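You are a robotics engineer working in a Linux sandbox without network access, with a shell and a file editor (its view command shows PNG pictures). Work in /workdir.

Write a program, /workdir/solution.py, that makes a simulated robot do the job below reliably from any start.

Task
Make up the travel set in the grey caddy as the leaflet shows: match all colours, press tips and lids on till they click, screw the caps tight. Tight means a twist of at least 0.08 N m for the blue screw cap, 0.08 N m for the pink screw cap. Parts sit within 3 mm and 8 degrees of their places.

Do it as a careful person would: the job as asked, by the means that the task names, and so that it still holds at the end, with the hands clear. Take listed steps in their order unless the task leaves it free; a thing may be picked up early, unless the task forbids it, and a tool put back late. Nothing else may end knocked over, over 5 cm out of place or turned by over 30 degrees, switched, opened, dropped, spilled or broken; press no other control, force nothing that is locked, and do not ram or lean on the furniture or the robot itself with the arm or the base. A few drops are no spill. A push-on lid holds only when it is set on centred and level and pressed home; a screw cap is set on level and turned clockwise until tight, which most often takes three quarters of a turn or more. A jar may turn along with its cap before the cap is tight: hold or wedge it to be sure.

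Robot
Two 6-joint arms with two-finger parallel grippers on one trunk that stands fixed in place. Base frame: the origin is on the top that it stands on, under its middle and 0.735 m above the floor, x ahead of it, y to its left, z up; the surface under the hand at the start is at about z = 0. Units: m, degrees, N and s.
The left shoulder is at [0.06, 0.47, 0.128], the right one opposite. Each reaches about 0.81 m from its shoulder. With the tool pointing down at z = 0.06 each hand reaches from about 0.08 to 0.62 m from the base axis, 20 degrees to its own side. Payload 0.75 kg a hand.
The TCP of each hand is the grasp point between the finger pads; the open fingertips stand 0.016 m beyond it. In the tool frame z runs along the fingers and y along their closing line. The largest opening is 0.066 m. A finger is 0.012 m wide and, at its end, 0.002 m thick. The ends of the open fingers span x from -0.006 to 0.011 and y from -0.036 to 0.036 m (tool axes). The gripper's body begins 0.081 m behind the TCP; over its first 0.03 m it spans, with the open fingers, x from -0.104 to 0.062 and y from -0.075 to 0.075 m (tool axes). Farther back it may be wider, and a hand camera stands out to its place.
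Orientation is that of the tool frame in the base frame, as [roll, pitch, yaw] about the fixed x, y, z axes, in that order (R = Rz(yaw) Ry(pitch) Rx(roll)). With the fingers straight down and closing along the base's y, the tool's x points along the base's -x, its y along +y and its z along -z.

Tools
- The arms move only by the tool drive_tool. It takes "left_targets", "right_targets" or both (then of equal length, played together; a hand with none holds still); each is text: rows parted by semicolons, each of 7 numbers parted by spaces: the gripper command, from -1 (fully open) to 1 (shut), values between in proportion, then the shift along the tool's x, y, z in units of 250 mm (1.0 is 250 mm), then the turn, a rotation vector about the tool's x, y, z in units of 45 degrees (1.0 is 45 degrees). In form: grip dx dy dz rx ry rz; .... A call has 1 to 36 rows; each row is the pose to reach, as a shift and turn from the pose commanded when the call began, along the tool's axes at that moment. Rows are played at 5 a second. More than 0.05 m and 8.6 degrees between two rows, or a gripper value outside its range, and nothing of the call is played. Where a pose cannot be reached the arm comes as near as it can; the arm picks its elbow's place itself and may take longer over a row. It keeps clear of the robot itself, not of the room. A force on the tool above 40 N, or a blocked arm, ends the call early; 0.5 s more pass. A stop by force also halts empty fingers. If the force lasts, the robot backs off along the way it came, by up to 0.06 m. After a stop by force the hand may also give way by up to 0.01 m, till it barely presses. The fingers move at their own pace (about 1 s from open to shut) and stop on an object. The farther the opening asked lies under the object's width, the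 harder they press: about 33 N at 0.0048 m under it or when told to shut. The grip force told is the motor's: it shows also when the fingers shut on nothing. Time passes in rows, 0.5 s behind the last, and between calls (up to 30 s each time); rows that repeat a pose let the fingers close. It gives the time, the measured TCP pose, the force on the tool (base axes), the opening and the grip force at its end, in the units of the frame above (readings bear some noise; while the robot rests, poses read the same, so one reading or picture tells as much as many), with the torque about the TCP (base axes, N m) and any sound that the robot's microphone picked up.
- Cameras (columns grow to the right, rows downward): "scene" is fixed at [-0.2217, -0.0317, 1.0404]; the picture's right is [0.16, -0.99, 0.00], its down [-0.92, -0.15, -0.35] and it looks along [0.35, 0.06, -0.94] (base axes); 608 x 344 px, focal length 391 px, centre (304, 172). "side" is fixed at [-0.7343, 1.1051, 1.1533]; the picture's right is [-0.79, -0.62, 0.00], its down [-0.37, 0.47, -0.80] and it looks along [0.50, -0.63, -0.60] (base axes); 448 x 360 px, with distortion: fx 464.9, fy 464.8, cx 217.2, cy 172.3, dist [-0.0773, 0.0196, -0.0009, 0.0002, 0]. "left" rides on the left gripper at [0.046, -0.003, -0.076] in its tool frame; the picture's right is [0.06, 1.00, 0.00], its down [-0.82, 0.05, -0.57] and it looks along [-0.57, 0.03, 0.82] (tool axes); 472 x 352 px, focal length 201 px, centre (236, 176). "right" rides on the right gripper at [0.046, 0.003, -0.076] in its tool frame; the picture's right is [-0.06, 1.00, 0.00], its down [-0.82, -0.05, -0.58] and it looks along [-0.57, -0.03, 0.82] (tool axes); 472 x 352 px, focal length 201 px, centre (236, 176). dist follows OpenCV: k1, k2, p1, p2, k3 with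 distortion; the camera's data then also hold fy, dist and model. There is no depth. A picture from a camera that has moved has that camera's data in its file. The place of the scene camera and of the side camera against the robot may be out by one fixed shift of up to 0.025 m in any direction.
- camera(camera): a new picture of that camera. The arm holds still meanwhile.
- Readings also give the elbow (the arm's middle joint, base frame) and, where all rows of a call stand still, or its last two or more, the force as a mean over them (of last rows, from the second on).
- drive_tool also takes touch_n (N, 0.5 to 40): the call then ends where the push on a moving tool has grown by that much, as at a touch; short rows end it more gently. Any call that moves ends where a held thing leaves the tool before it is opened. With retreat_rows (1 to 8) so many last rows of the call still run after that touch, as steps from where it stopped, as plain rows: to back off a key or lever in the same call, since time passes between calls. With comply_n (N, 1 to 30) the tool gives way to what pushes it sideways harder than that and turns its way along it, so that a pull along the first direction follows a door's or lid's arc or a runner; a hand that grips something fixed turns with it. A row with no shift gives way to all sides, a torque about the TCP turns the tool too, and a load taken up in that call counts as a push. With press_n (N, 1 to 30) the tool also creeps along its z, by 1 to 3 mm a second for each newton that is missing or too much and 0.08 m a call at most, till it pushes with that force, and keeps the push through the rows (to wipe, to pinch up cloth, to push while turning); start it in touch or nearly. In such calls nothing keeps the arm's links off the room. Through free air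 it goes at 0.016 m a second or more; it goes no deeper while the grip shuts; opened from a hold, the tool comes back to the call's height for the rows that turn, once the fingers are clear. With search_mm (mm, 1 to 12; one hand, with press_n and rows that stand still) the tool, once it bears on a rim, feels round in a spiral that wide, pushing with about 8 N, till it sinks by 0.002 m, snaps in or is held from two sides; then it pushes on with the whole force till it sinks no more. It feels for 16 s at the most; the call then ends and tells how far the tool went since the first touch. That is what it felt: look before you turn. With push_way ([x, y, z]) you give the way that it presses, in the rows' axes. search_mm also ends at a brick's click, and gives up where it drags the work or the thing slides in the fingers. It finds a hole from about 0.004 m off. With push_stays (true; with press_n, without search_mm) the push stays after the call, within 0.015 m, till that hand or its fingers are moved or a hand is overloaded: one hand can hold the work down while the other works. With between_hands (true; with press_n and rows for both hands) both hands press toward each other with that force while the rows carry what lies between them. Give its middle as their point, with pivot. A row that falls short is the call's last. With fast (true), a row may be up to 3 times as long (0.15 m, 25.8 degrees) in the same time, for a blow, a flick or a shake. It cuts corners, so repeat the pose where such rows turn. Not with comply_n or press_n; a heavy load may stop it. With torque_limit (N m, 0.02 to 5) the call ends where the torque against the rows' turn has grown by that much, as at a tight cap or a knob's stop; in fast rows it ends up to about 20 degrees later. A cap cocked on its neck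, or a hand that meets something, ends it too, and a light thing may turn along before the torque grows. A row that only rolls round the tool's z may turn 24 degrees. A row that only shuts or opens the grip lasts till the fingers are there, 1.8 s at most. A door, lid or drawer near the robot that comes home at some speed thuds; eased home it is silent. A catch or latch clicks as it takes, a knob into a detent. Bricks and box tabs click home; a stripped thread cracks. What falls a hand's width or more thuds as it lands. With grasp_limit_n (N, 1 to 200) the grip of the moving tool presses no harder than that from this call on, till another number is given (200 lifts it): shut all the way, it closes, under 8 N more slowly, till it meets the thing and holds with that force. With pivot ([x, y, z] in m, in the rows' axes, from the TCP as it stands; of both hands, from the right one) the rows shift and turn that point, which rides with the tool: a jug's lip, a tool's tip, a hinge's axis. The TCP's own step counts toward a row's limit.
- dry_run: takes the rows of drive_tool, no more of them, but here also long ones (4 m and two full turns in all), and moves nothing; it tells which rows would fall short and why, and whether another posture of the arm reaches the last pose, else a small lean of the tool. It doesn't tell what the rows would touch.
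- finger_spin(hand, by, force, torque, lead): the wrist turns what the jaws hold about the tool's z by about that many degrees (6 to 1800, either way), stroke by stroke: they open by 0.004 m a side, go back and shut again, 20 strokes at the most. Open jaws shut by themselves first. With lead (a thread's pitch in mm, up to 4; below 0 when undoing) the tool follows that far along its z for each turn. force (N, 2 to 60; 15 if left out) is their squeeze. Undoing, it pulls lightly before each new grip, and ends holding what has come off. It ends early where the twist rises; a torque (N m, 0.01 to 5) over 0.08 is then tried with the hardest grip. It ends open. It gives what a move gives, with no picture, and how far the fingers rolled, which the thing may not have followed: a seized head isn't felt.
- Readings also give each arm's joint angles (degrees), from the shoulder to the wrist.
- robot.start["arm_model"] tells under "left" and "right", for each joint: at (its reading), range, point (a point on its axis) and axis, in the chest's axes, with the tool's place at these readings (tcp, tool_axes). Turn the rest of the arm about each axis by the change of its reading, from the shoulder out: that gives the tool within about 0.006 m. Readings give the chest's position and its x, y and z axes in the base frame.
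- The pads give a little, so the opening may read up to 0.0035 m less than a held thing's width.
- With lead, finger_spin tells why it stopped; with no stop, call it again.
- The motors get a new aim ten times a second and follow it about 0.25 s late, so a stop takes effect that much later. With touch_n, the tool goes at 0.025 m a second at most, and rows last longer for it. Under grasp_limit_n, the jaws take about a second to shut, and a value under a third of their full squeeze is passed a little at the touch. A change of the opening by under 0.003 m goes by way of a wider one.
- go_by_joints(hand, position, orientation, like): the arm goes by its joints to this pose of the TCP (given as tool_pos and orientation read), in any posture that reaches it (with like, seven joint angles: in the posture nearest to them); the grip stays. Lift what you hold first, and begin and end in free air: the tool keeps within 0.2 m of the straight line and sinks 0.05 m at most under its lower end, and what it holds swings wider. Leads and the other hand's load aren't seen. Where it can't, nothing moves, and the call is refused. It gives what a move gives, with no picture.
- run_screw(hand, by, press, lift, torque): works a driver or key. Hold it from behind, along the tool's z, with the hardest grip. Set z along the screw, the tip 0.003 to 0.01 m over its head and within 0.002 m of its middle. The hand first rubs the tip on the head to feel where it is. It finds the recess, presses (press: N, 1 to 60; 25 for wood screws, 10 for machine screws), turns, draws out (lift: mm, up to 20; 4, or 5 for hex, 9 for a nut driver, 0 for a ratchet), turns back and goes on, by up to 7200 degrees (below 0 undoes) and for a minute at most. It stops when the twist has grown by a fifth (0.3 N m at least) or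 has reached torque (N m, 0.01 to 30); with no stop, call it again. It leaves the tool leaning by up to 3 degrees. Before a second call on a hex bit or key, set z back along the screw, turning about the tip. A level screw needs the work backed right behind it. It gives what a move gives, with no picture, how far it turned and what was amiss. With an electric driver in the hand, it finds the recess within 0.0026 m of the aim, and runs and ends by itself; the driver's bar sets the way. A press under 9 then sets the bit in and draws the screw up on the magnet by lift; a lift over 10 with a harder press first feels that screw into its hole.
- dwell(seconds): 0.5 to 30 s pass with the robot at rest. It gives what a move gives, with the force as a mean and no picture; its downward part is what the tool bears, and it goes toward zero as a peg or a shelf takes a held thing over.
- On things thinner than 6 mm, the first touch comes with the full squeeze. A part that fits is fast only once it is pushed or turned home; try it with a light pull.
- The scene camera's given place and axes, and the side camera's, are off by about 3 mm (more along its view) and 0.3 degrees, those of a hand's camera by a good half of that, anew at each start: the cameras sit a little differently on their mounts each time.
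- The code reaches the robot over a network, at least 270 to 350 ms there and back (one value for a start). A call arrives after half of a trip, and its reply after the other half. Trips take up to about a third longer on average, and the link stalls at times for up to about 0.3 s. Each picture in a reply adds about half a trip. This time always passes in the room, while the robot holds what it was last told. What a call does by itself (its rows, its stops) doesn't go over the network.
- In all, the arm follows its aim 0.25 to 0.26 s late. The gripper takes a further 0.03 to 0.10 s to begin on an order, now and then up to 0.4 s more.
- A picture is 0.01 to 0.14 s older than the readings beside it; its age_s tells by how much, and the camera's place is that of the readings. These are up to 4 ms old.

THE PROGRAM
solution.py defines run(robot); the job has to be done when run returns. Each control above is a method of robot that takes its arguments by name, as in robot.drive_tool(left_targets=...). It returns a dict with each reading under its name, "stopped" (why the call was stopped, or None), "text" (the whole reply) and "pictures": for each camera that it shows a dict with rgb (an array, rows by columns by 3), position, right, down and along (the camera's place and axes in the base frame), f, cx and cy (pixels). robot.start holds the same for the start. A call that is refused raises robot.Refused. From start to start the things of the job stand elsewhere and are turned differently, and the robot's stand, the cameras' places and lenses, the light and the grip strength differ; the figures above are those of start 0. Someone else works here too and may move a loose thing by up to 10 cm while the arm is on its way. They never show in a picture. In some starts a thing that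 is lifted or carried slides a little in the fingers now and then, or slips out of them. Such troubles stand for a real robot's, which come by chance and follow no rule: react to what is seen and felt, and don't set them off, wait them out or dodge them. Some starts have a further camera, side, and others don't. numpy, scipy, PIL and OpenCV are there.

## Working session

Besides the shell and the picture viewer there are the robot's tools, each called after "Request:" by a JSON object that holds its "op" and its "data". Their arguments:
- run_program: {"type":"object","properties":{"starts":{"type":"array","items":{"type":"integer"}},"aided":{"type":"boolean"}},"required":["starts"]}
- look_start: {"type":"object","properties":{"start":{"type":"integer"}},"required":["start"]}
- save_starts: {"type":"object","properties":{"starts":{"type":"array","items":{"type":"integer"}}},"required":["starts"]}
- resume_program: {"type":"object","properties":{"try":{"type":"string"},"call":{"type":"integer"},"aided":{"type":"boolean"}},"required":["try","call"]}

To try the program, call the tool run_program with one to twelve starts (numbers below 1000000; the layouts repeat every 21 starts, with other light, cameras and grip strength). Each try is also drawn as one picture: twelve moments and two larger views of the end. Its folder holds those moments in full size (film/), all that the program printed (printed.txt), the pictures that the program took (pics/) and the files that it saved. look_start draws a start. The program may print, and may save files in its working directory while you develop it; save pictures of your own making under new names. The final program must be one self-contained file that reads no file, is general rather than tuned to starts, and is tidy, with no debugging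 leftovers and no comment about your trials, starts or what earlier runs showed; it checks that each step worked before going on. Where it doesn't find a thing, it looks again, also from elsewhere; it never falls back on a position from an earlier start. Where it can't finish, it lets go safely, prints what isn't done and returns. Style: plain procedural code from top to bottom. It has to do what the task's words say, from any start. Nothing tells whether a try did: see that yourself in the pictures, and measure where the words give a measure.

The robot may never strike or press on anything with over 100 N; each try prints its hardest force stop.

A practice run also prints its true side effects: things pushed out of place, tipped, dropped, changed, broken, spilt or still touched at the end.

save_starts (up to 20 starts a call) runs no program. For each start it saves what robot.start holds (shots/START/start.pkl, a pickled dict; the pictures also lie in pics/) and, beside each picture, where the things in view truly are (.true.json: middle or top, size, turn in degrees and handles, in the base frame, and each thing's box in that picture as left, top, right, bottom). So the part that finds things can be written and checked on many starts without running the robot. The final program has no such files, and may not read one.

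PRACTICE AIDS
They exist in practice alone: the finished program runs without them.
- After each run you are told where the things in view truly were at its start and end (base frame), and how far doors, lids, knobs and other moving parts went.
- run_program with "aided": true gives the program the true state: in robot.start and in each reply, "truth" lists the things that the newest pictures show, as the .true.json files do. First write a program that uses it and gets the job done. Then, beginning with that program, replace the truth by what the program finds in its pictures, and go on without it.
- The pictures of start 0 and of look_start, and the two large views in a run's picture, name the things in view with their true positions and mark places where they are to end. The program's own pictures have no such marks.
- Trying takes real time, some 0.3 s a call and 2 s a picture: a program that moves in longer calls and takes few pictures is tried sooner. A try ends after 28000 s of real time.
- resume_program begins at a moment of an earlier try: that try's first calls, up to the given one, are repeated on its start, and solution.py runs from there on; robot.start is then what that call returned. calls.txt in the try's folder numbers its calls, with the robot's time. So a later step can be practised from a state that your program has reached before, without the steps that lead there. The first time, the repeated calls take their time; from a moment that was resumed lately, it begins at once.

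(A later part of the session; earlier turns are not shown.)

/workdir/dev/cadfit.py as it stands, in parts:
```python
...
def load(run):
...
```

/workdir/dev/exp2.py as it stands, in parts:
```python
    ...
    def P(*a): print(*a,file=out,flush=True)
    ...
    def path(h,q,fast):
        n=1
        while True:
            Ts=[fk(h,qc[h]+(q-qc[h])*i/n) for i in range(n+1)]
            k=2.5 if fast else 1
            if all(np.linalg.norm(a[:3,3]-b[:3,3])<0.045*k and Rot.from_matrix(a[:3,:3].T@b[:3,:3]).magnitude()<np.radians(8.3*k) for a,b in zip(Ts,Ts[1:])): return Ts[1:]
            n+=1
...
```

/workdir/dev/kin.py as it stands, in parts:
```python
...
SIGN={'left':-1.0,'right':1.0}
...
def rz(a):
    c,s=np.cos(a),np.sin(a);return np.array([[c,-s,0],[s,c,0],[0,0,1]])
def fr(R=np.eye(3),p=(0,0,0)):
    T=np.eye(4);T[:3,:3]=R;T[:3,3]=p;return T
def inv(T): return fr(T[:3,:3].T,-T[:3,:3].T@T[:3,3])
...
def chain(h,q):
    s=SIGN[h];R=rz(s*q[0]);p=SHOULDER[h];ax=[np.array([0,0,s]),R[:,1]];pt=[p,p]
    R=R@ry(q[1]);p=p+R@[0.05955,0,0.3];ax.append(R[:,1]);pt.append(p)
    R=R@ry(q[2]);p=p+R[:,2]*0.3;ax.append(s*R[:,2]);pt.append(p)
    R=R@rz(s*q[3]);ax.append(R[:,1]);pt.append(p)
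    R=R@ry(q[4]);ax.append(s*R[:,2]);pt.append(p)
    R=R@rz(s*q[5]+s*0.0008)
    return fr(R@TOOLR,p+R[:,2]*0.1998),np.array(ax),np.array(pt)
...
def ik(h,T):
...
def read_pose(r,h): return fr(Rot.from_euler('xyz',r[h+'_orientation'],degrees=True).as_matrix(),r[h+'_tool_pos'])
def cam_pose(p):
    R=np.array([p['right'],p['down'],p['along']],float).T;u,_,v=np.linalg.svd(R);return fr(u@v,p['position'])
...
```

View /workdir/v/a.png

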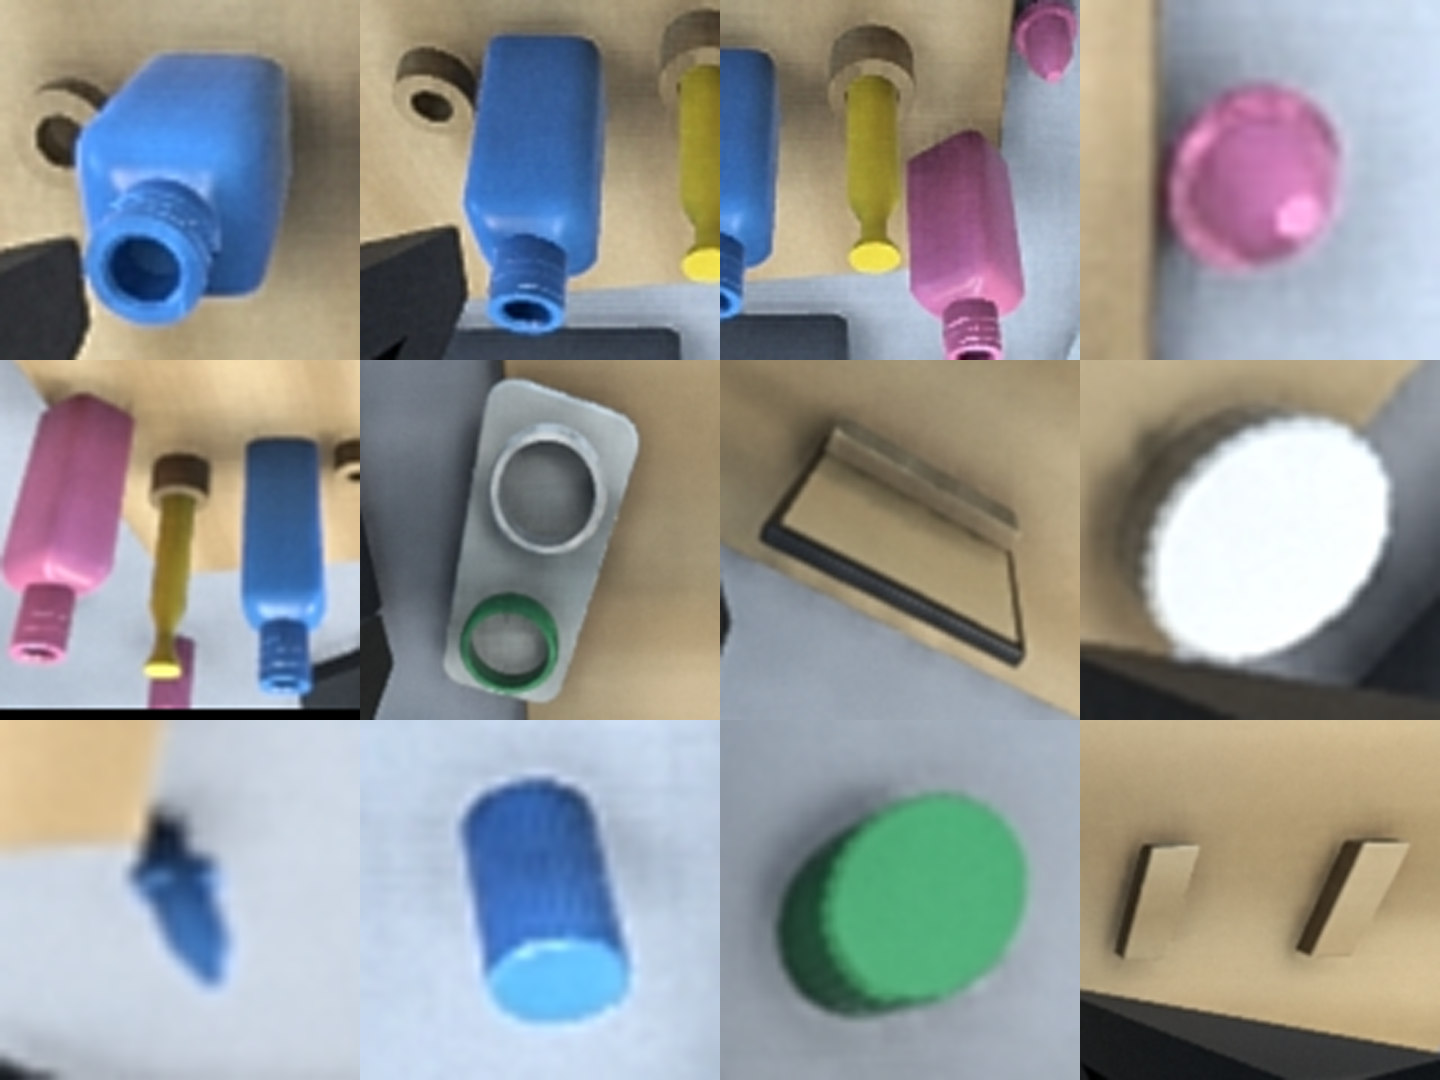

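```bash
cd /workdir; cat > t6.py <<'E'
import sys;sys.path.insert(0,'dev')
from kin import *
import pickle
np.set_printoptions(precision=2,suppress=True,linewidth=190)
def grav(h,q):
    T,ax,pt=chain(h,q)
    ms=[(0.8,pt[1]+(pt[2]-pt[1])*0.68,1),(0.74,pt[2]+(pt[3]-pt[2])*0.6,2),(0.12,pt[3]+T[:3,2]*0.045,4),(0.68,(T@[-0.02,0,-0.1,1])[:3],5)]
    return np.array([sum(np.cross(p-pt[j],[0,0,-9.81*m])@ax[j] for m,p,k in ms if j<=k) for j in range(6)])
import matplotlib
E
python t6.py; cat > t6.py <<'E'
import sys;sys.path.insert(0,'dev')
from kin import *
import pickle
np.set_printoptions(precision=2,suppress=True,linewidth=190)
def grav(h,q):
    T,ax,pt=chain(h,q)
    ms=[(0.8,pt[1]+(pt[2]-pt[1])*0.68,1),(0.74,pt[2]+(pt[3]-pt[2])*0.6,2),(0.12,pt[3]+T[:3,2]*0.045,4),(0.68,(T@[-0.02,0,-0.1,1])[:3],5)]
    return np.array([sum(np.cross(p-pt[j],[0,0,-9.81*m])@ax[j] for m,p,k in ms if j<=k) for j in range(6)])
for run in('004_start13','004_start6','005_start0'):
    log=pickle.load(open('runs/%s/log.pkl'%run,'rb'))
    for h in SIGN:
        E=[e for e in log if e[0] in('move','step') and e[1]==h]
        D=[]
        for e in E:
            q=ik(h,read_pose(e[4],h))
            if q is None or e[4]['stopped']: continue
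            D.append(np.r_[np.degrees(q-e[3]),np.degrees(e[3]-e[2]),grav(h,q)])
        D=np.array(D)
        if len(D)<10: continue
        print(run,h,len(D))
        for j in range(6):
            k=(abs(D[:,6+j])>2)&(abs(D[:,j])<4);s=np.sign(D[k,6+j]);t=D[k,12+j]
            A=np.c_[np.ones(k.sum()),t,-s]
            x=np.linalg.lstsq(np.r_[A,[[0,0.05,0]]],np.r_[D[k,j],0],rcond=None)[0];r=D[k,j]-A@x
            print('  q%d n=%d const %.2f grav %.3f band %.2f rms %.2f  tau range'%(j,k.sum(),*x,r.std()),t.min().round(2),t.max().round(2))
E
python t6.py; sed -n 1,200p runs/005_start0/out.txt | cut -c1-110 | sed -n 1,82p
```

```text
004_start13 left 25
  q0 n=19 const 0.05 grav 0.000 band 0.20 rms 0.16  tau range 0.0 0.0
  q1 n=18 const -1.56 grav 0.325 band 0.71 rms 0.26  tau range 1.64 8.05
  q2 n=20 const -8.09 grav 2.233 band 0.40 rms 0.49  tau range 3.47 3.78
  q3 n=4 const -0.91 grav -1.272 band 0.34 rms 0.21  tau range -0.34 -0.03
  q4 n=18 const 0.08 grav -1.967 band 0.13 rms 0.25  tau range -0.13 0.19
  q5 n=21 const 0.10 grav -4.566 band 0.27 rms 0.26  tau range -0.06 0.0
004_start13 right 25
  q0 n=20 const 0.26 grav 0.000 band 0.33 rms 0.39  tau range 0.0 0.0
  q1 n=20 const -0.75 grav 0.236 band 0.63 rms 0.16  tau range 1.68 8.31
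  q2 n=19 const 0.73 grav -0.073 band 0.44 rms 0.23  tau range 3.38 3.9
  q3 n=6 const -1.13 grav -1.144 band 0.05 rms 0.14  tau range -0.2 0.11
  q4 n=19 const -0.04 grav -0.223 band 0.05 rms 0.23  tau range -0.11 0.33
  q5 n=21 const 0.36 grav -13.443 band 0.50 rms 0.31  tau range -0.0 0.03
004_start6 left 25
  q0 n=19 const -0.43 grav 0.000 band 0.19 rms 0.45  tau range 0.0 0.0
  q1 n=19 const -0.42 grav 0.226 band 0.45 rms 0.39  tau range 1.64 7.29
  q2 n=20 const -7.75 grav 2.093 band 0.21 rms 0.42  tau range 3.35 3.78
  q3 n=2 const -0.49 grav 0.000 band 0.26 rms 0.00  tau range -0.12 -0.12
  q4 n=18 const 0.30 grav -0.192 band 0.08 rms 0.33  tau range -0.14 0.15
  q5 n=19 const 0.35 grav 0.684 band 0.35 rms 0.44  tau range -0.03 0.0
004_start6 right 23
  q0 n=1 const -0.93 grav 0.000 band -0.93 rms 0.00  tau range 0.0 0.0
gj right real 2.7 2.4 dq [-0.13  1.62 -0.12 -0.18  0.22  0.71] [0.1716, -0.0999, 0.1497] [2.1, 3.4, 0.6] None 
dwell right real 1.4 3.7 dq [-0.16  1.44  0.15 -0.07  0.07  0.16] [0.1712, -0.1006, 0.1496] [0.4, 3.2, 0.8] [0
dwell right real 1.7 5.6 dq [-0.15  1.41  0.16 -0.07  0.08  0.17] [0.1711, -0.1007, 0.1497] [1.1, 3.2, -0.4] [
dwell right real 4.4 9.4 dq [-0.14  1.35  0.25 -0.07  0.06  0.18] [0.1709, -0.101, 0.1497] [1.6, 2.3, 0.2] [0.
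gj left real 2.2 11.2 dq [-0.31  0.61  0.14 -0.05  0.1   0.69] [0.2011, 0.3008, 0.2169] [0.7, -1.5, 0.7] None 
dwell left real 2.0 12.5 dq [-0.29  0.57  0.25 -0.05  0.04  0.62] [0.2009, 0.3009, 0.2165] [1.4, -0.8, 0.7] [1
dwell left real 2.0 14.3 dq [-0.4   0.57  0.29  0.03  0.06  0.5 ] [0.2009, 0.3012, 0.2163] [1.0, -1.0, 1.0] [1
move left real 2.3 16.1 dq [ 0.76  0.66  0.07 -0.8  -0.2   0.66] [0.1884, 0.1989, 0.215] [0.3, -1.7, 1.5] [0.7
move right real 1.4 17.5 dq [-0.15  0.32  1.04 -0.13  0.16 -0.21] [0.1699, -0.0857, 0.1325] [-0.1, -3.1, -0.8]
move right real 1.8 19.7 dq [-0.16  0.54  0.81  0.05 -0.01 -0.48] [0.1699, -0.0839, 0.1321] [-0.6, -1.4, 0.7] 
move right real 2.3 22.0 dq [-0.12  0.54  0.77 -0.01  0.14 -0.42] [0.1697, -0.0842, 0.1323] [-0.4, -2.7, -0.7]
move right real 2.9 24.5 dq [-0.1   0.51  0.72 -0.03  0.16 -0.09] [0.1697, -0.084, 0.1328] [-1.8, -2.8, -0.5] 
move right real 3.7 28.0 dq [-0.1   0.56  0.63 -0.13 -0.19  0.43] [0.1705, -0.0825, 0.1329] [0.3, -0.4, 0.6] [
move right real 2.2 30.4 dq [-0.1   0.58  0.64 -0.25  0.06  0.57] [0.1706, -0.0835, 0.1327] [-0.9, -0.8, -0.7]
move right real 3.4 33.6 dq [-0.08  0.59  0.62 -0.25  0.07  0.58] [0.1705, -0.0834, 0.1327] [-0.2, -1.1, 1.1] 
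move right real 2.6 36.3 dq [-0.1   0.56  0.66 -0.02 -0.08 -0.4 ] [0.17, -0.0829, 0.1327] [-0.2, -0.5, -0.3] [
move left real 2.8 39.6 dq [-0.45  0.2   0.85  0.15 -0.14 -0.55] [0.1995, 0.3025, 0.2148] [-1.5, 1.3, -1.2] [-
move right real 3.5 42.6 dq [-0.37  0.2   0.31  0.09 -0.01 -1.09] [0.1995, -0.3516, 0.1378] [0.7, 1.3, 0.1] [1
move right real 2.5 45.0 dq [-0.4   0.26  0.31 -0.1   0.06 -0.68] [0.1998, -0.3523, 0.1376] [0.8, -0.5, 0.5] [
move right real 2.4 47.3 dq [-0.37  0.21  0.4  -0.1   0.01 -0.54] [0.1995, -0.3524, 0.1373] [1.0, 1.4, -0.5] [
move right real 2.7 49.7 dq [-0.46  0.16  0.46  0.   -0.   -0.76] [0.1993, -0.3525, 0.1372] [0.8, 1.5, -1.1] [
move right real 2.3 51.8 dq [-0.55  0.06  0.51  0.11  0.01 -0.78] [0.199, -0.3527, 0.1372] [1.4, 1.5, -0.2] [0
move right real 2.2 54.1 dq [-0.53  0.11  0.49  0.12  0.1  -0.76] [0.1988, -0.3527, 0.1372] [0.0, 0.7, -0.3] [
move right real 2.0 56.3 dq [-0.5   0.12  0.5  -0.06  0.2  -0.69] [0.1988, -0.3534, 0.1371] [-0.1, -0.2, -0.5]
move right real 2.3 58.7 dq [-0.55  0.08  0.52  0.04  0.2  -0.76] [0.1986, -0.3533, 0.1371] [-0.3, 1.2, -0.2] 
move right real 3.7 61.9 dq [-0.01  0.48  0.76 -0.03  0.07  0.41] [0.1292, -0.0852, 0.0632] [0.2, -3.8, -0.4] 
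step right real 2.4 63.2 dq [-0.19  0.47  0.84  0.05  0.05  0.21] [0.128, -0.0848, 0.0635] [-0.6, -2.1, -0.1] 
dwell right real 2.2 65.0 dq [-0.19  0.46  0.84  0.07 -0.03  0.2 ] [0.128, -0.0845, 0.0636] [0.2, -2.7, 0.4] [
step right real 1.4 66.2 dq [-0.17  0.46  0.68  0.03  0.38  0.16] [0.128, -0.0843, 0.0637] [-0.5, -1.8, 0.2] N
step right real 1.4 67.3 dq [-0.03  0.51  0.65  0.25  0.17  0.03] [0.1276, -0.0838, 0.0635] [-1.0, -1.3, 0.0] 
step right real 2.1 68.3 dq [-0.12  0.51  0.75  0.02  0.04 -0.06] [0.1298, -0.0837, 0.0634] [-0.2, -1.8, -0.5]
step right real 1.3 69.4 dq [-0.14  0.28  0.96 -0.01 -0.31 -0.02] [0.1296, -0.0897, 0.0603] [0.8, -2.8, 0.2] N
step right real 1.5 70.4 dq [ 0.03  0.99  0.67 -0.05  0.3   0.11] [0.1295, -0.0866, 0.0601] [0.6, -0.6, -0.3] 
dwell right real 2.5 72.2 dq [ 0.03  0.97  0.63 -0.03  0.26  0.1 ] [0.1295, -0.0862, 0.0604] [-0.5, -0.4, -1.5
step right real 1.6 73.3 dq [ 0.36  1.18  0.39 -0.26 -0.11 -0.23] [0.1382, -0.0803, 0.0602] [0.0, 2.5, -0.1] N
step right real 2.4 74.7 dq [-0.37  1.22  0.31  0.06  0.31  0.31] [0.1367, -0.084, 0.0604] [-0.1, 0.5, -0.6] [
step right real 1.9 76.1 dq [-0.48  1.58  0.48 -0.01  0.09 -0.12] [0.1349, -0.0847, 0.0611] [0.3, 1.3, 0.3] [0
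step right real 2.0 77.5 dq [-0.37  1.3   0.45  0.   -0.09 -0.45] [0.1323, -0.0815, 0.0613] [1.2, 3.1, 0.2] [0
step right real 1.9 78.8 dq [-0.39  1.17  0.4   0.04 -0.15 -0.43] [0.1321, -0.0829, 0.0614] [0.1, 1.6, -1.0] N
dwell right real 2.9 80.7 dq [-0.36  1.15  0.41  0.04 -0.13 -0.4 ] [0.1319, -0.0829, 0.0615] [0.6, 2.0, -0.8] 
step right real 1.8 82.2 dq [-0.25  1.59 -0.25 -0.06  0.69  0.1 ] [0.1331, -0.0706, 0.0604] [0.2, 2.8, -0.5] [
step right real 1.4 83.2 dq [-0.24  1.33  0.34 -0.16  0.05 -0.2 ] [0.1307, -0.078, 0.06] [-0.1, 1.8, -1.0] Non
step right real 1.6 84.4 dq [-0.15  1.22  0.28  0.29 -0.25 -0.57] [0.1362, -0.0823, 0.0595] [1.4, 3.1, -0.6] N
step right real 2.4 85.9 dq [-0.21  1.06  0.64  0.13  0.04 -0.42] [0.1331, -0.0859, 0.0594] [-0.4, 0.2, -0.8] 
step right real 1.6 87.1 dq [ 0.19  1.6   0.1  -0.08  0.21 -0.42] [0.1391, -0.0883, 0.0611] [1.2, 3.2, -0.8] N
dwell right real 2.2 88.9 dq [ 0.17  1.49  0.2  -0.06  0.13 -0.35] [0.1391, -0.0885, 0.0614] [0.5, 3.4, -0.6] 
step right real 1.9 90.3 dq [-0.23  0.48  0.97  0.01 -0.2   0.37] [0.1331, -0.0929, 0.0634] [-0.4, -3.3, 0.4] 
step right real 2.0 91.5 dq [-0.05  0.35  0.82 -0.25  0.11 -0.07] [0.1303, -0.0895, 0.0657] [-1.2, -3.5, -0.5]
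step right real 1.4 92.5 dq [ 0.1   0.38  0.85 -0.07  0.18 -0.45] [0.1284, -0.0878, 0.0649] [-0.9, -2.6, -0.2]
step right real 1.9 94.0 dq [ 0.22  0.3   1.   -0.17 -0.01 -0.18] [0.1285, -0.0868, 0.0645] [-0.5, -2.6, 1.5] 
step right real 1.3 95.2 dq [ 0.18  0.36  0.96 -0.12  0.01 -0.19] [0.1274, -0.0859, 0.0637] [-0.8, -3.7, 1.1] 
dwell right real 2.0 97.1 dq [ 0.18  0.41  0.85 -0.12  0.08 -0.19] [0.1275, -0.0855, 0.0639] [-1.3, -2.1, 0.1]
step right real 2.3 98.3 dq [-0.19  1.6  -0.09  0.21  0.31  0.3 ] [0.1335, -0.0762, 0.0648] [1.0, 4.0, -0.9] N
step right real 1.5 99.5 dq [-0.15  1.45  0.34  0.27 -0.18 -0.29] [0.1342, -0.0788, 0.0711] [1.8, 3.5, -0.5] N
step right real 1.6 100.7 dq [ 0.51  0.56  0.44 -0.05 -0.07  0.33] [0.1275, -0.0892, 0.0682] [-0.6, -1.7, 0.7]
step right real 1.4 102.0 dq [ 0.4   0.34  0.66 -0.22 -0.12  0.61] [0.1291, -0.0896, 0.0667] [-0.5, -1.5, 1.2]
step right real 1.7 103.4 dq [ 0.45  0.61  0.53 -0.3  -0.03 -0.03] [0.1255, -0.0887, 0.0664] [0.3, -1.4, 0.1] 
dwell right real 2.6 105.2 dq [ 0.44  0.65  0.48 -0.29 -0.01  0.05] [0.1256, -0.0885, 0.0664] [-0.7, -1.7, 1.1
step right real 1.5 106.4 dq [-0.11  0.62  0.71  0.17 -0.07  0.61] [0.1075, -0.078, 0.0631] [-0.1, -3.2, 0.7] 
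step right real 1.9 107.8 dq [0.16 0.33 0.07 0.01 0.09 0.49] [0.1462, -0.0898, 0.0544] [-0.2, 0.6, 0.4] [0.33,
step right real 1.6 109.0 dq [ 0.44  1.19  0.5   0.01  0.2  -0.3 ] [0.1339, -0.0899, 0.0527] [0.3, -0.7, -0.2]
step right real 1.9 110.0 dq [ 0.44  1.51  0.71 -0.36  0.22 -0.39] [0.1298, -0.0864, 0.0537] [-0.5, 0.2, -1.1]
step right real 1.7 111.3 dq [ 0.43  1.56  0.74 -0.31  0.25 -0.09] [0.1288, -0.0859, 0.0548] [-0.4, 0.0, -1.5]
dwell right real 2.3 113.1 dq [ 0.41  1.53  0.68 -0.29  0.25 -0.12] [0.1289, -0.0855, 0.0553] [0.8, -0.1, -2.4
step right real 2.0 114.6 dq [ 0.2   1.56  0.57 -0.01  0.18 -0.38] [0.1285, -0.0848, 0.0562] [0.6, 1.1, -0.3] 
step right real 1.3 115.6 dq [ 0.24  1.66  0.49 -0.16  0.23 -0.14] [0.1292, -0.0848, 0.0565] [0.2, 0.8, -1.5] 
step right real 2.5 117.1 dq [ 0.26  1.67  0.45 -0.11 -0.12 -0.28] [0.1287, -0.0829, 0.0572] [-0.5, 0.7, -0.1]
step right real 1.4 118.1 dq [ 0.28  1.56  0.48 -0.06 -0.08 -0.36] [0.1286, -0.0827, 0.0574] [-0.3, 0.8, -1.2]
step right real 1.6 119.3 dq [ 0.32  1.29  0.62 -0.24 -0.11 -0.21] [0.1328, -0.0828, 0.0574] [0.4, 0.6, -0.7] 
dwell right real 2.0 121.1 dq [ 0.3   1.22  0.65 -0.22 -0.18 -0.14] [0.1329, -0.0827, 0.0577] [0.1, -0.7, -1.6
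step right real 1.4 122.2 dq [-0.05  1.32  0.54  0.05 -0.32 -0.16] [0.1329, -0.0828, 0.0578] [-0.4, 0.4, -1.1]
step right real 1.7 123.2 dq [ 0.12  1.12  1.16  0.24 -0.36  0.33] [0.1356, -0.0835, 0.0582] [-0.5, 0.5, -1.4]
step right real 1.1 124.2 dq [-0.1   0.59  0.76  0.18  0.01  0.19] [0.1401, -0.083, 0.0608] [-1.1, -3.4, -0.2]
step right real 1.6 125.4 dq [ 0.28  1.52  0.11 -0.18  0.32 -0.25] [0.1433, -0.0703, 0.0596] [0.5, 2.9, -1.9] 
step right real 1.8 126.8 dq [-0.11  1.48  0.1   0.    0.03 -0.24] [0.1418, -0.0793, 0.0594] [0.9, 4.2, -1.6] 
dwell right real 1.9 128.8 dq [-0.1   1.45  0.15  0.    0.01 -0.24] [0.1417, -0.0795, 0.0594] [0.7, 2.7, -0.6]
step right real 1.9 129.8 dq [-0.24  1.32  0.52 -0.23 -0.06 -0.14] [0.1381, -0.0826, 0.0594] [0.8, 0.7, -1.6] 
step right real 1.2 130.8 dq [-0.2   1.54  0.27 -0.04 -0.06  0.1 ] [0.1279, -0.0812, 0.0596] [1.0, 3.2, -0.9] 
step right real 1.9 132.3 dq [-0.34  1.39  0.51  0.24 -0.27 -0.34] [0.1283, -0.0814, 0.0598] [0.3, 2.2, -1.4] 
step right real 1.2 133.3 dq [-0.32  1.07  0.61 -0.02 -0.29  0.22] [0.1282, -0.0815, 0.0599] [0.3, 2.3, -1.1] 
step right real 1.4 134.4 dq [-0.1   1.67  0.6   0.3  -0.22  0.09] [0.1419, -0.0983, 0.0685] [-0.1, 0.8, -1.3]
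dwell right real 2.2 136.2 dq [-0.09  1.56  0.63  0.09 -0.17  0.17] [0.1425, -0.0986, 0.0692] [-0.6, 1.2, -1.0Traceback (most recent call last):
  File "/workdir/t6.py", line 9, in <module>
    import matplotlib
ModuleNotFoundError: No module named 'matplotlib'
numpy/_core/_methods.py:222: RuntimeWarning: Degrees of freedom <= 0 for slice
  ret = _var(a, axis=axis, dtype=dtype, out=out, ddof=ddof,
numpy/_core/_methods.py:180: RuntimeWarning: invalid value encountered in divide
  arrmean = um.true_divide(arrmean, div, out=arrmean,
numpy/_core/_methods.py:214: RuntimeWarning: invalid value encountered in scalar divide
  ret = ret.dtype.type(ret / rcount)
Traceback (most recent call last):
  File "/workdir/t6.py", line 25, in <module>
    print('  q%d n=%d const %.2f grav %.3f band %.2f rms %.2f  tau range'%(j,k.sum(),*x,r.std()),t.min().round(2),t.max().round(2))
                                                                                                 ~~~~~^^
ValueError: zero-size array to reduction operation minimum which has no identity
```

```bash
cd /workdir; cat > t7.py <<'E'
import sys;sys.path.insert(0,'dev')
from kin import *
import pickle,cv2
np.set_printoptions(precision=1,suppress=True,linewidth=190)
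log=pickle.load(open('runs/005_start0/log.pkl','rb'));st=log[0][1]
X=inv(read_pose(st,'right'))@cam_pose(st['pictures']['right'])
S=[]
for i,e in enumerate(log):
    if e[0]=='cam' and e[1]=='right': S.append((log[i-1][4]['right_grip_width'],e[2]['pictures']['right']['rgb']))
print([s[0] for s in S])
# epipolar rectification
phis=np.radians(np.arange(20,78,1.0));ts=np.arange(-1.3,1.3,0.002)
D=np.stack(np.broadcast_arrays(-np.sin(phis)[:,None],ts[None],np.cos(phis)[:,None]),-1)@X[:3,:3]
U=(D[...,:2]/D[...,2:]*201.3+[235.5,175.5]).astype(np.float32)
R=[cv2.remap(im.max(2).astype(np.float32),U,None,1,borderValue=-1) for w,im in S]
for k,ph in enumerate(phis):
    o=[]
    for s in(1,-1):
        W=[];T=[]
        for (w,im),r in list(zip(S,R))[1:]:
            t0=-X[1,3]/0.08;i0=np.argmin(abs(ts-t0));v=r[k,i0::s];t=ts[i0::s]
            d=np.nonzero(v<75)[0]
            if len(d) and d[0]>3 and v[d[0]]>=0: W.append(w/2);T.append(t[d[0]])
        if len(W)>=4:
            a,b=np.polyfit(W,T,1);rho=abs(1/a);res=np.std(np.polyval([a,b],W)-T)*rho*1000
            o+=[(X[0,3]-rho*np.sin(ph))*1000,(X[1,3]+b*rho)*1000,(X[2,3]+rho*np.cos(ph))*1000,res]
    if k%2==0 or k<14:print(round(np.degrees(ph)),np.array(o))
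cv2.imwrite('v/a.png',np.vstack([np.hstack([cv2.resize((255*(S[i][1][...,::-1]/255.)**0.55).astype(np.uint8),None,fx=1.5,fy=1.5) for i in j]) for j in((0,2),(5,7))]))
E
python t7.py
```

```text
[0.0, 0.006, 0.013, 0.02, 0.026, 0.033, 0.049, 0.066]
20 [-121765.5  380868.2  334599.2     321.6   -1176.6   -1157.     3283.7       2.8]
21 [-127587.9  382292.8  332422.3     321.6   -1282.2   -1170.5    3384.8       7.3]
22 [ 9.5  0.1 15.1  0.1  1.7 -3.3 34.2  1.7]
23 [ 7.4  0.2 15.7  0.1 -0.7 -3.4 34.7  1.8]
24 [ 5.5  0.2 15.6  0.1 -1.6 -2.9 31.5  1.5]
25 [ 3.8  0.1 15.1  0.1 -2.7 -2.6 29.1  1.2]
26 [ 1.8  0.1 15.1  0.1 -3.1 -2.  25.2  0.8]
27 [ 0.9  0.3 13.1  0.1 -3.9 -2.1 22.4  0.8]
28 [-0.1  0.5 11.2  0.1 -4.7 -2.3 19.9  0.8]
29 [-0.7  0.7  8.8  0.1 -6.  -2.7 18.3  0.9]
30 [-1.7  0.9  7.   0.1 -6.9 -3.  16.1  0.8]
31 [-2.4  1.1  5.1  0.1 -7.7 -3.2 13.8  0.8]
32 [-2.9  1.3  2.7  0.1 -8.  -3.3 10.9  0.7]
33 [-4.   1.5  1.3  0.  -8.5 -3.3  8.3  0.8]
34 [-4.6  1.7 -0.5  0.  -9.2 -3.6  6.2  0.8]
36 [ -5.7   2.   -4.4   0.1 -10.7  -4.    2.5   0.8]
38 [ -7.1   2.3  -7.6   0.  -11.3  -4.1  -2.3   0.6]
40 [ -8.4   2.7 -10.8   0.   -9.1  -3.6 -10.    0.1]
42 [ -9.5   2.9 -14.1   0.1  -9.9  -3.7 -13.6   0.1]
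44 [-10.7   3.3 -17.    0.  -11.   -4.1 -16.6   0.1]
46 [-11.8   3.6 -19.9   0.1 -12.4  -4.5 -19.3   0.1]
48 [-12.9   3.8 -22.7   0.1 -13.1  -4.6 -22.5   0.1]
50 [-13.6   4.  -25.7   0.1 -14.   -4.9 -25.4   0.1]
52 [-14.8   4.3 -28.3   0.1 -15.   -5.2 -28.1   0. ]
54 [-15.7   4.6 -30.9   0.  -16.   -5.5 -30.7   0. ]
56 [-16.6   4.7 -33.6   0.1 -17.7  -5.9 -32.9   0.1]
58 [-17.4   5.  -36.2   0.1 -18.   -6.  -35.8   0.1]
60 [-18.7   5.3 -38.5   0.  -18.5  -6.  -38.6   0.3]
62 [-19.4   5.5 -41.1   0.  -19.2  -6.2 -41.1   0.1]
64 [-20.2   5.7 -43.6   0.1 -20.3  -6.6 -43.5   0. ]
66 [-21.2   5.9 -46.    0.  -21.4  -7.  -45.9   0.1]
68 [-22.2   6.2 -48.3   0.1 -22.4  -7.3 -48.2   0.1]
70 [-23.5   6.5 -50.6   0.1 -23.2  -7.5 -50.7   0. ]
72 [-23.6   6.8 -53.3   0.1 -23.6  -7.8 -53.3   0.1]
74 [-22.8   7.2 -56.2   0.1 -22.6  -8.2 -56.2   0.1]
76 [ -16.5    7.6  -60.3    0.1 -166.6  -53.7  -22.9    7.5]
```

View /workdir/v/a.png

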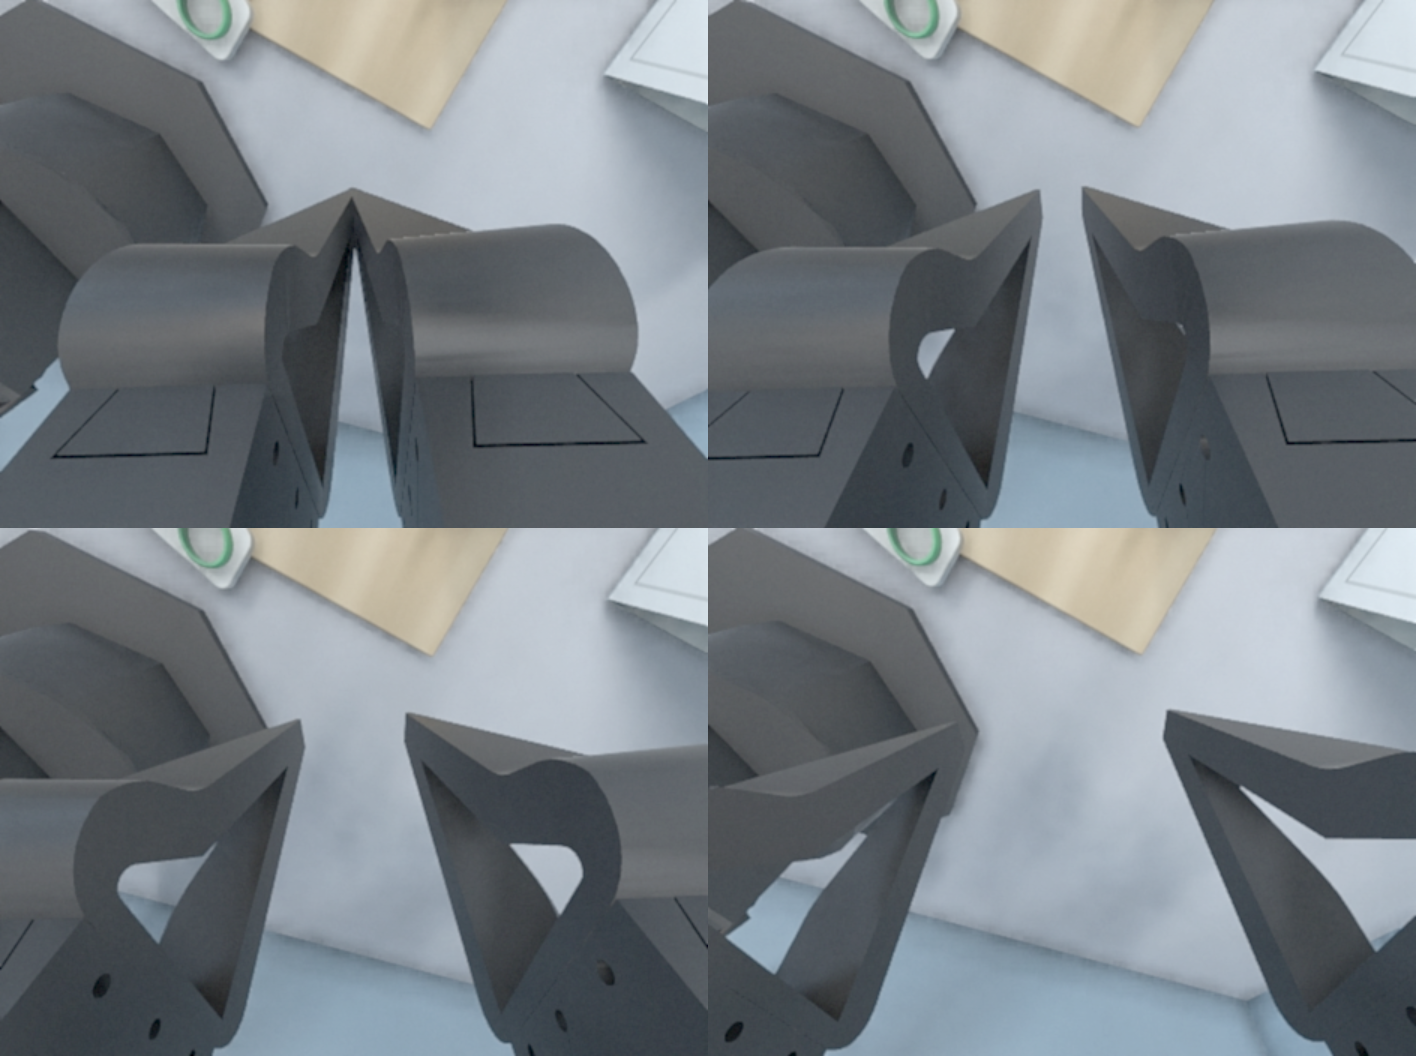

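```bash
cd /workdir; cat > t8.py <<'E'
import pickle,cv2,numpy as np
log=pickle.load(open('runs/005_start0/log.pkl','rb'))
S=[e[2]['pictures']['left']['rgb'] for e in log if e[0]=='cam' and e[1]=='left']
ims=[cv2.resize((255*(im[100:330,140:350][::-1,::-1,::-1]/255.)**0.6).astype(np.uint8),None,fx=2.2,fy=2.2,interpolation=cv2.INTER_CUBIC) for im in S]
cv2.imwrite('v/a.png',np.vstack([np.hstack(ims[:4]),np.hstack(ims[4:8])]))
E
python t8.py
```

```text
(no output)
```

View /workdir/v/a.png

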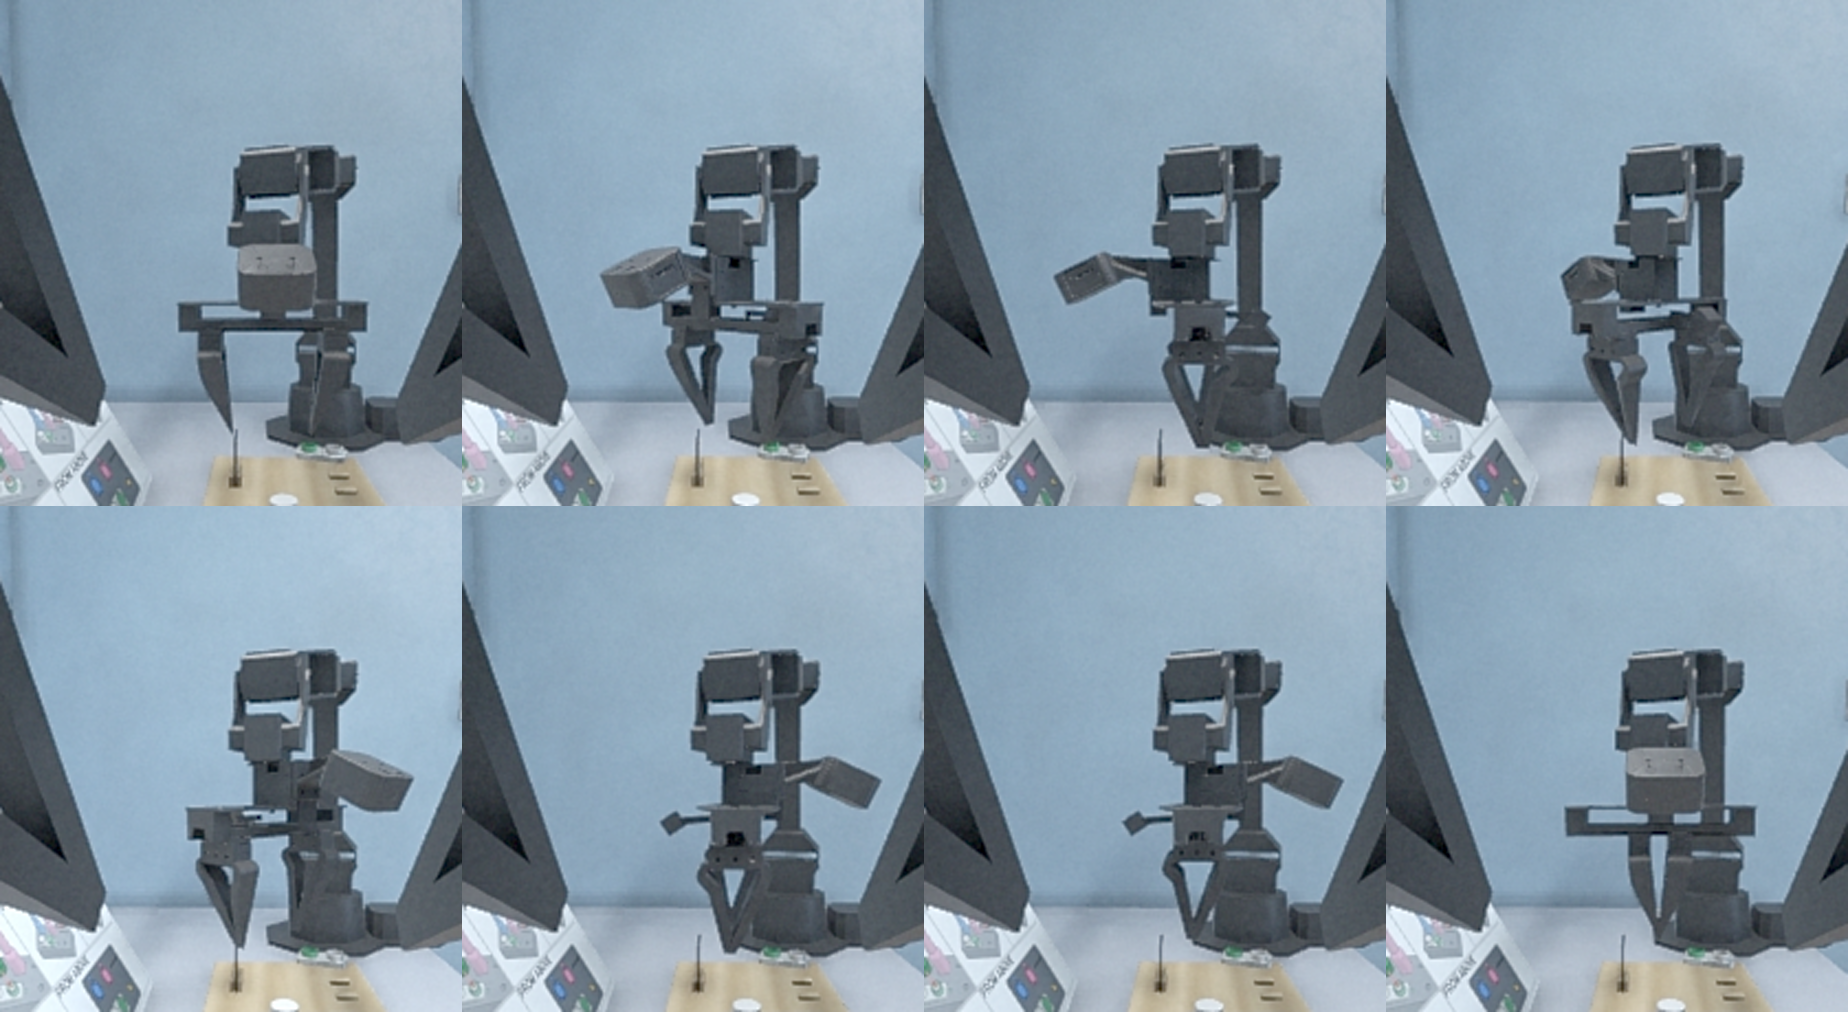

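```bash
cd /workdir; cat > t9.py <<'E'
import sys;sys.path.insert(0,'dev')
from kin import *
import pickle,cv2,json
ims=[]
for s in(0,3,6,9,13,17):
    st=pickle.load(open('shots/%d/start.pkl'%s,'rb'));p=st['pictures']['side'];C=inv(cam_pose(p))
    im=cv2.resize((255*(p['rgb'][...,::-1]/255.)**0.7).astype(np.uint8),None,fx=1.4,fy=1.4,interpolation=cv2.INTER_CUBIC)
    def pr(P):
        Q=np.array(P,float)@C[:3,:3].T+C[:3,3]
        u=cv2.projectPoints(Q,np.zeros(3),np.zeros(3),np.array([[p['f'],0,p['cx']],[0,p.get('fy',p['f']),p['cy']],[0,0,1.]]),np.array(p.get('dist',[0]*5),float))[0][:,0]
        return (u*1.4).astype(int)
    for z in np.arange(0,0.8,0.1): cv2.circle(im,tuple(pr([[0,0,z]])[0].tolist()),2,(0,0,255),-1)
    L=[t for t in json.load(open('shots/%d/pics/000_scene.true.json'%s))['things'] if 'leaflet' in t['name']][0]
    T=fr(rz(np.radians(L['yaw'])),[*L['centre'][:2],0]);P=np.array([[-.21,-.0965,0],[-.21,0,.265],[-.21,.0965,0],[.21,.0965,0],[.21,0,.265],[.21,-.0965,0]])@T[:3,:3].T+T[:3,3]
    cv2.polylines(im,[pr(P[[0,1,2,0,5,4,1]])],False,(0,255,0),1);ims.append(im)
cv2.imwrite('v/a.png',np.vstack([np.hstack(ims[:3]),np.hstack(ims[3:])]))
E
python t9.py
```

```text
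Traceback (most recent call last):
  File "/workdir/t9.py", line 13, in <module>
    L=[t for t in json.load(open('shots/%d/pics/000_scene.true.json'%s))['things'] if 'leaflet' in t['name']][0]
      ~~~~~~~~~~~~~~~~~~~~~~~~~~~~~~~~~~~~~~~~~~~~~~~~~~~~~~~~~~~~~~~~~~~~~~~~~~~~~~~~~~~~~~~~~~~~~~~~~~~~~~~^^^
IndexError: list index out of range
```

View /workdir/v/a.png

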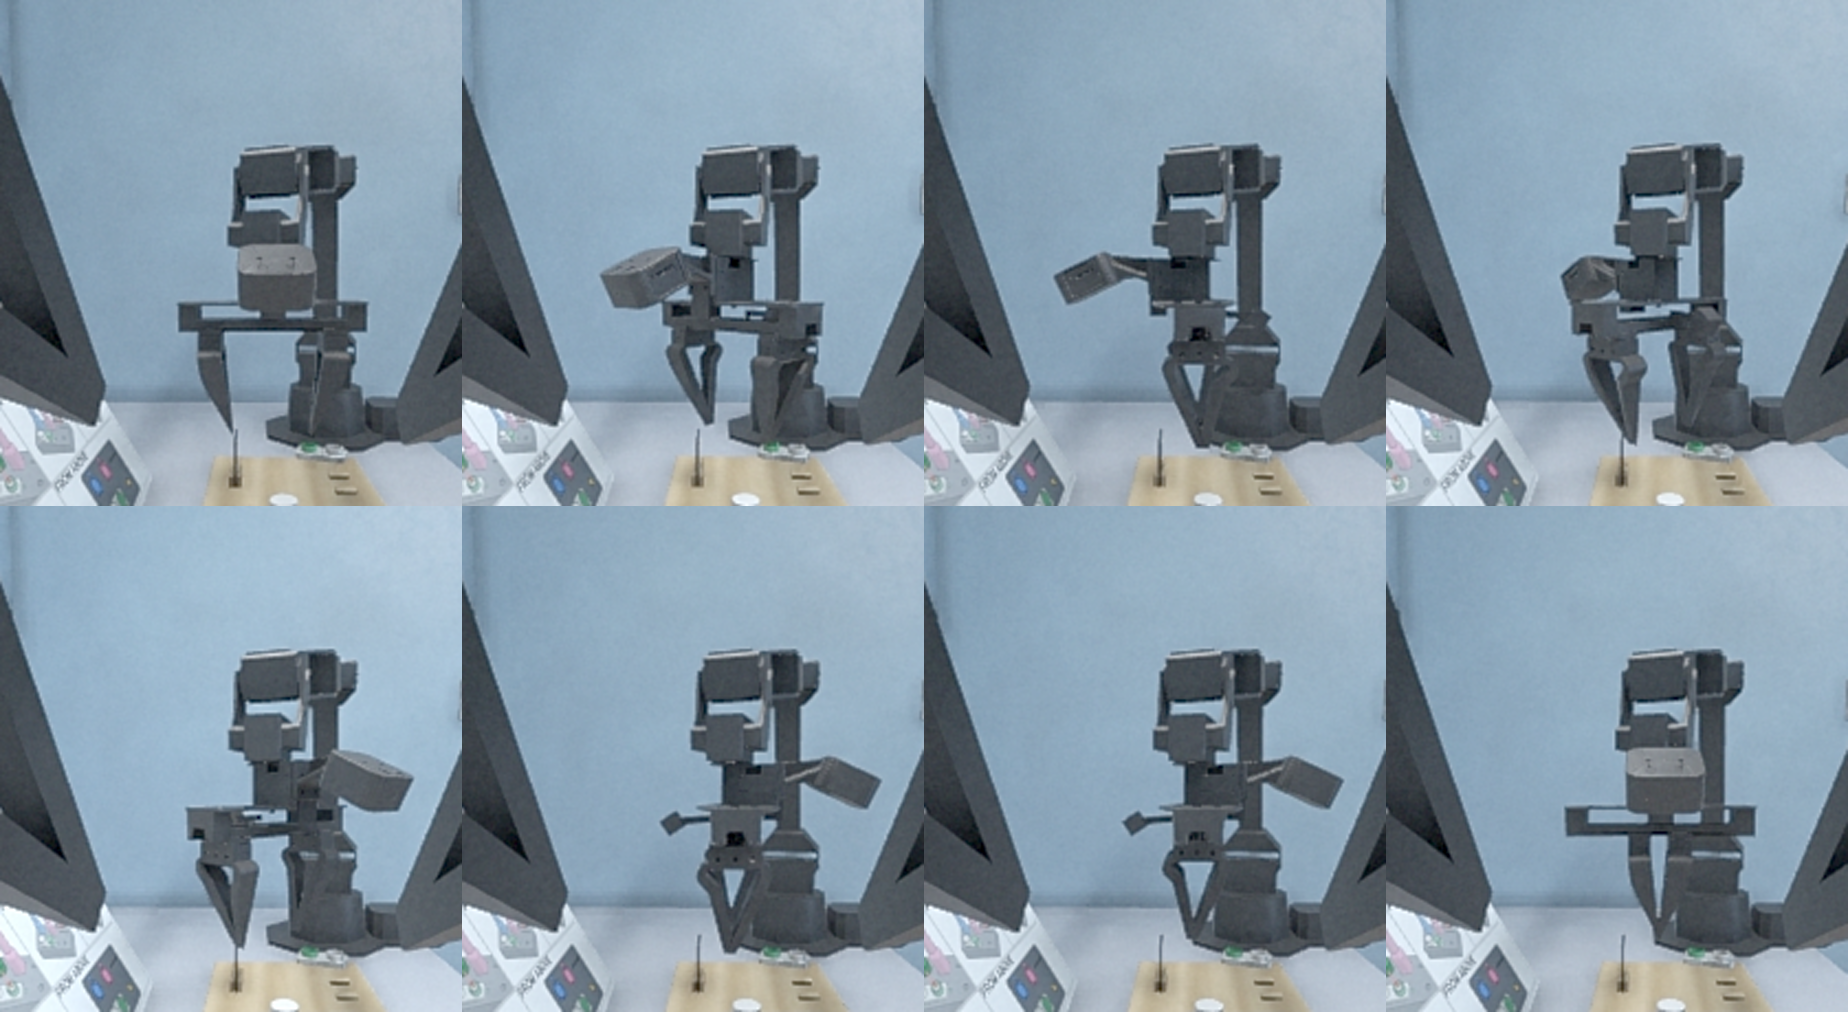

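```bash
cd /workdir; cat > truth.py <<'E'
import json,glob
def truth(s):
    d={}
    for f in sorted(glob.glob('/workdir/shots/%d/pics/*.true.json'%s)):
        for t in json.load(open(f))['things']: d[t['name']]=t
    return d
E
python - <<'E'
from truth import *
for s in range(20):
    t=truth(s);print(s,len(t),[(k,v['centre'][:2],v['yaw'],v['size']) for k,v in t.items() if not any(w in k for w in('dropper','cap','lid','case','mirror','applic','caddy','board'))])
E
sed -i "s/L=\[t for t in json.load.*/from truth import truth;L=[t for t in truth(s).values() if t['size'][0]>0.4][0]/" t9.py; python t9.py
```

```text
0 14 [('travel set leaflet', [0.391, -0.043], -85.0, [0.42, 0.193, 0.265])]
1 15 [('travel set leaflet', [0.382, -0.03], -91.0, [0.42, 0.193, 0.265])]
2 15 [('travel set leaflet', [0.359, -0.035], -90.0, [0.42, 0.193, 0.265])]
3 15 [('travel set leaflet', [0.37, -0.04], -90.0, [0.42, 0.193, 0.265])]
4 15 [('travel set leaflet', [0.387, -0.044], -88.0, [0.42, 0.193, 0.265])]
5 15 [('travel set leaflet', [0.391, -0.017], -93.0, [0.42, 0.193, 0.265])]
6 15 [('travel set leaflet', [0.377, 0.057], -91.0, [0.42, 0.193, 0.265])]
7 14 [('travel set leaflet', [0.39, 0.005], -92.0, [0.42, 0.193, 0.265])]
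8 15 [('travel set leaflet', [0.383, 0.014], -86.0, [0.42, 0.193, 0.265])]
9 13 []
10 15 [('travel set leaflet', [0.392, 0.043], -92.0, [0.42, 0.193, 0.265])]
11 15 [('travel set leaflet', [0.364, 0.018], -91.0, [0.42, 0.193, 0.265])]
12 15 [('travel set leaflet', [0.383, -0.023], -89.0, [0.42, 0.193, 0.265])]
13 14 [('travel set leaflet', [0.374, 0.036], -90.0, [0.42, 0.193, 0.265])]
14 15 [('travel set leaflet', [0.386, -0.005], -86.0, [0.42, 0.193, 0.265])]
15 15 [('travel set leaflet', [0.367, -0.04], -92.0, [0.42, 0.193, 0.265])]
16 14 [('travel set leaflet', [0.371, -0.01], -90.0, [0.42, 0.193, 0.265])]
17 15 [('travel set leaflet', [0.387, 0.016], -89.0, [0.42, 0.193, 0.265])]
18 15 [('travel set leaflet', [0.382, -0.035], -88.0, [0.42, 0.193, 0.265])]
19 15 [('travel set leaflet', [0.392, 0.029], -86.0, [0.42, 0.193, 0.265])]Traceback (most recent call last):
  File "/workdir/t9.py", line 13, in <module>
    from truth import truth;L=[t for t in truth(s).values() if t['size'][0]>0.4][0]
                              ~~~~~~~~~~~~~~~~~~~~~~~~~~~~~~~~~~~~~~~~~~~~~~~~~~^^^
IndexError: list index out of range
```

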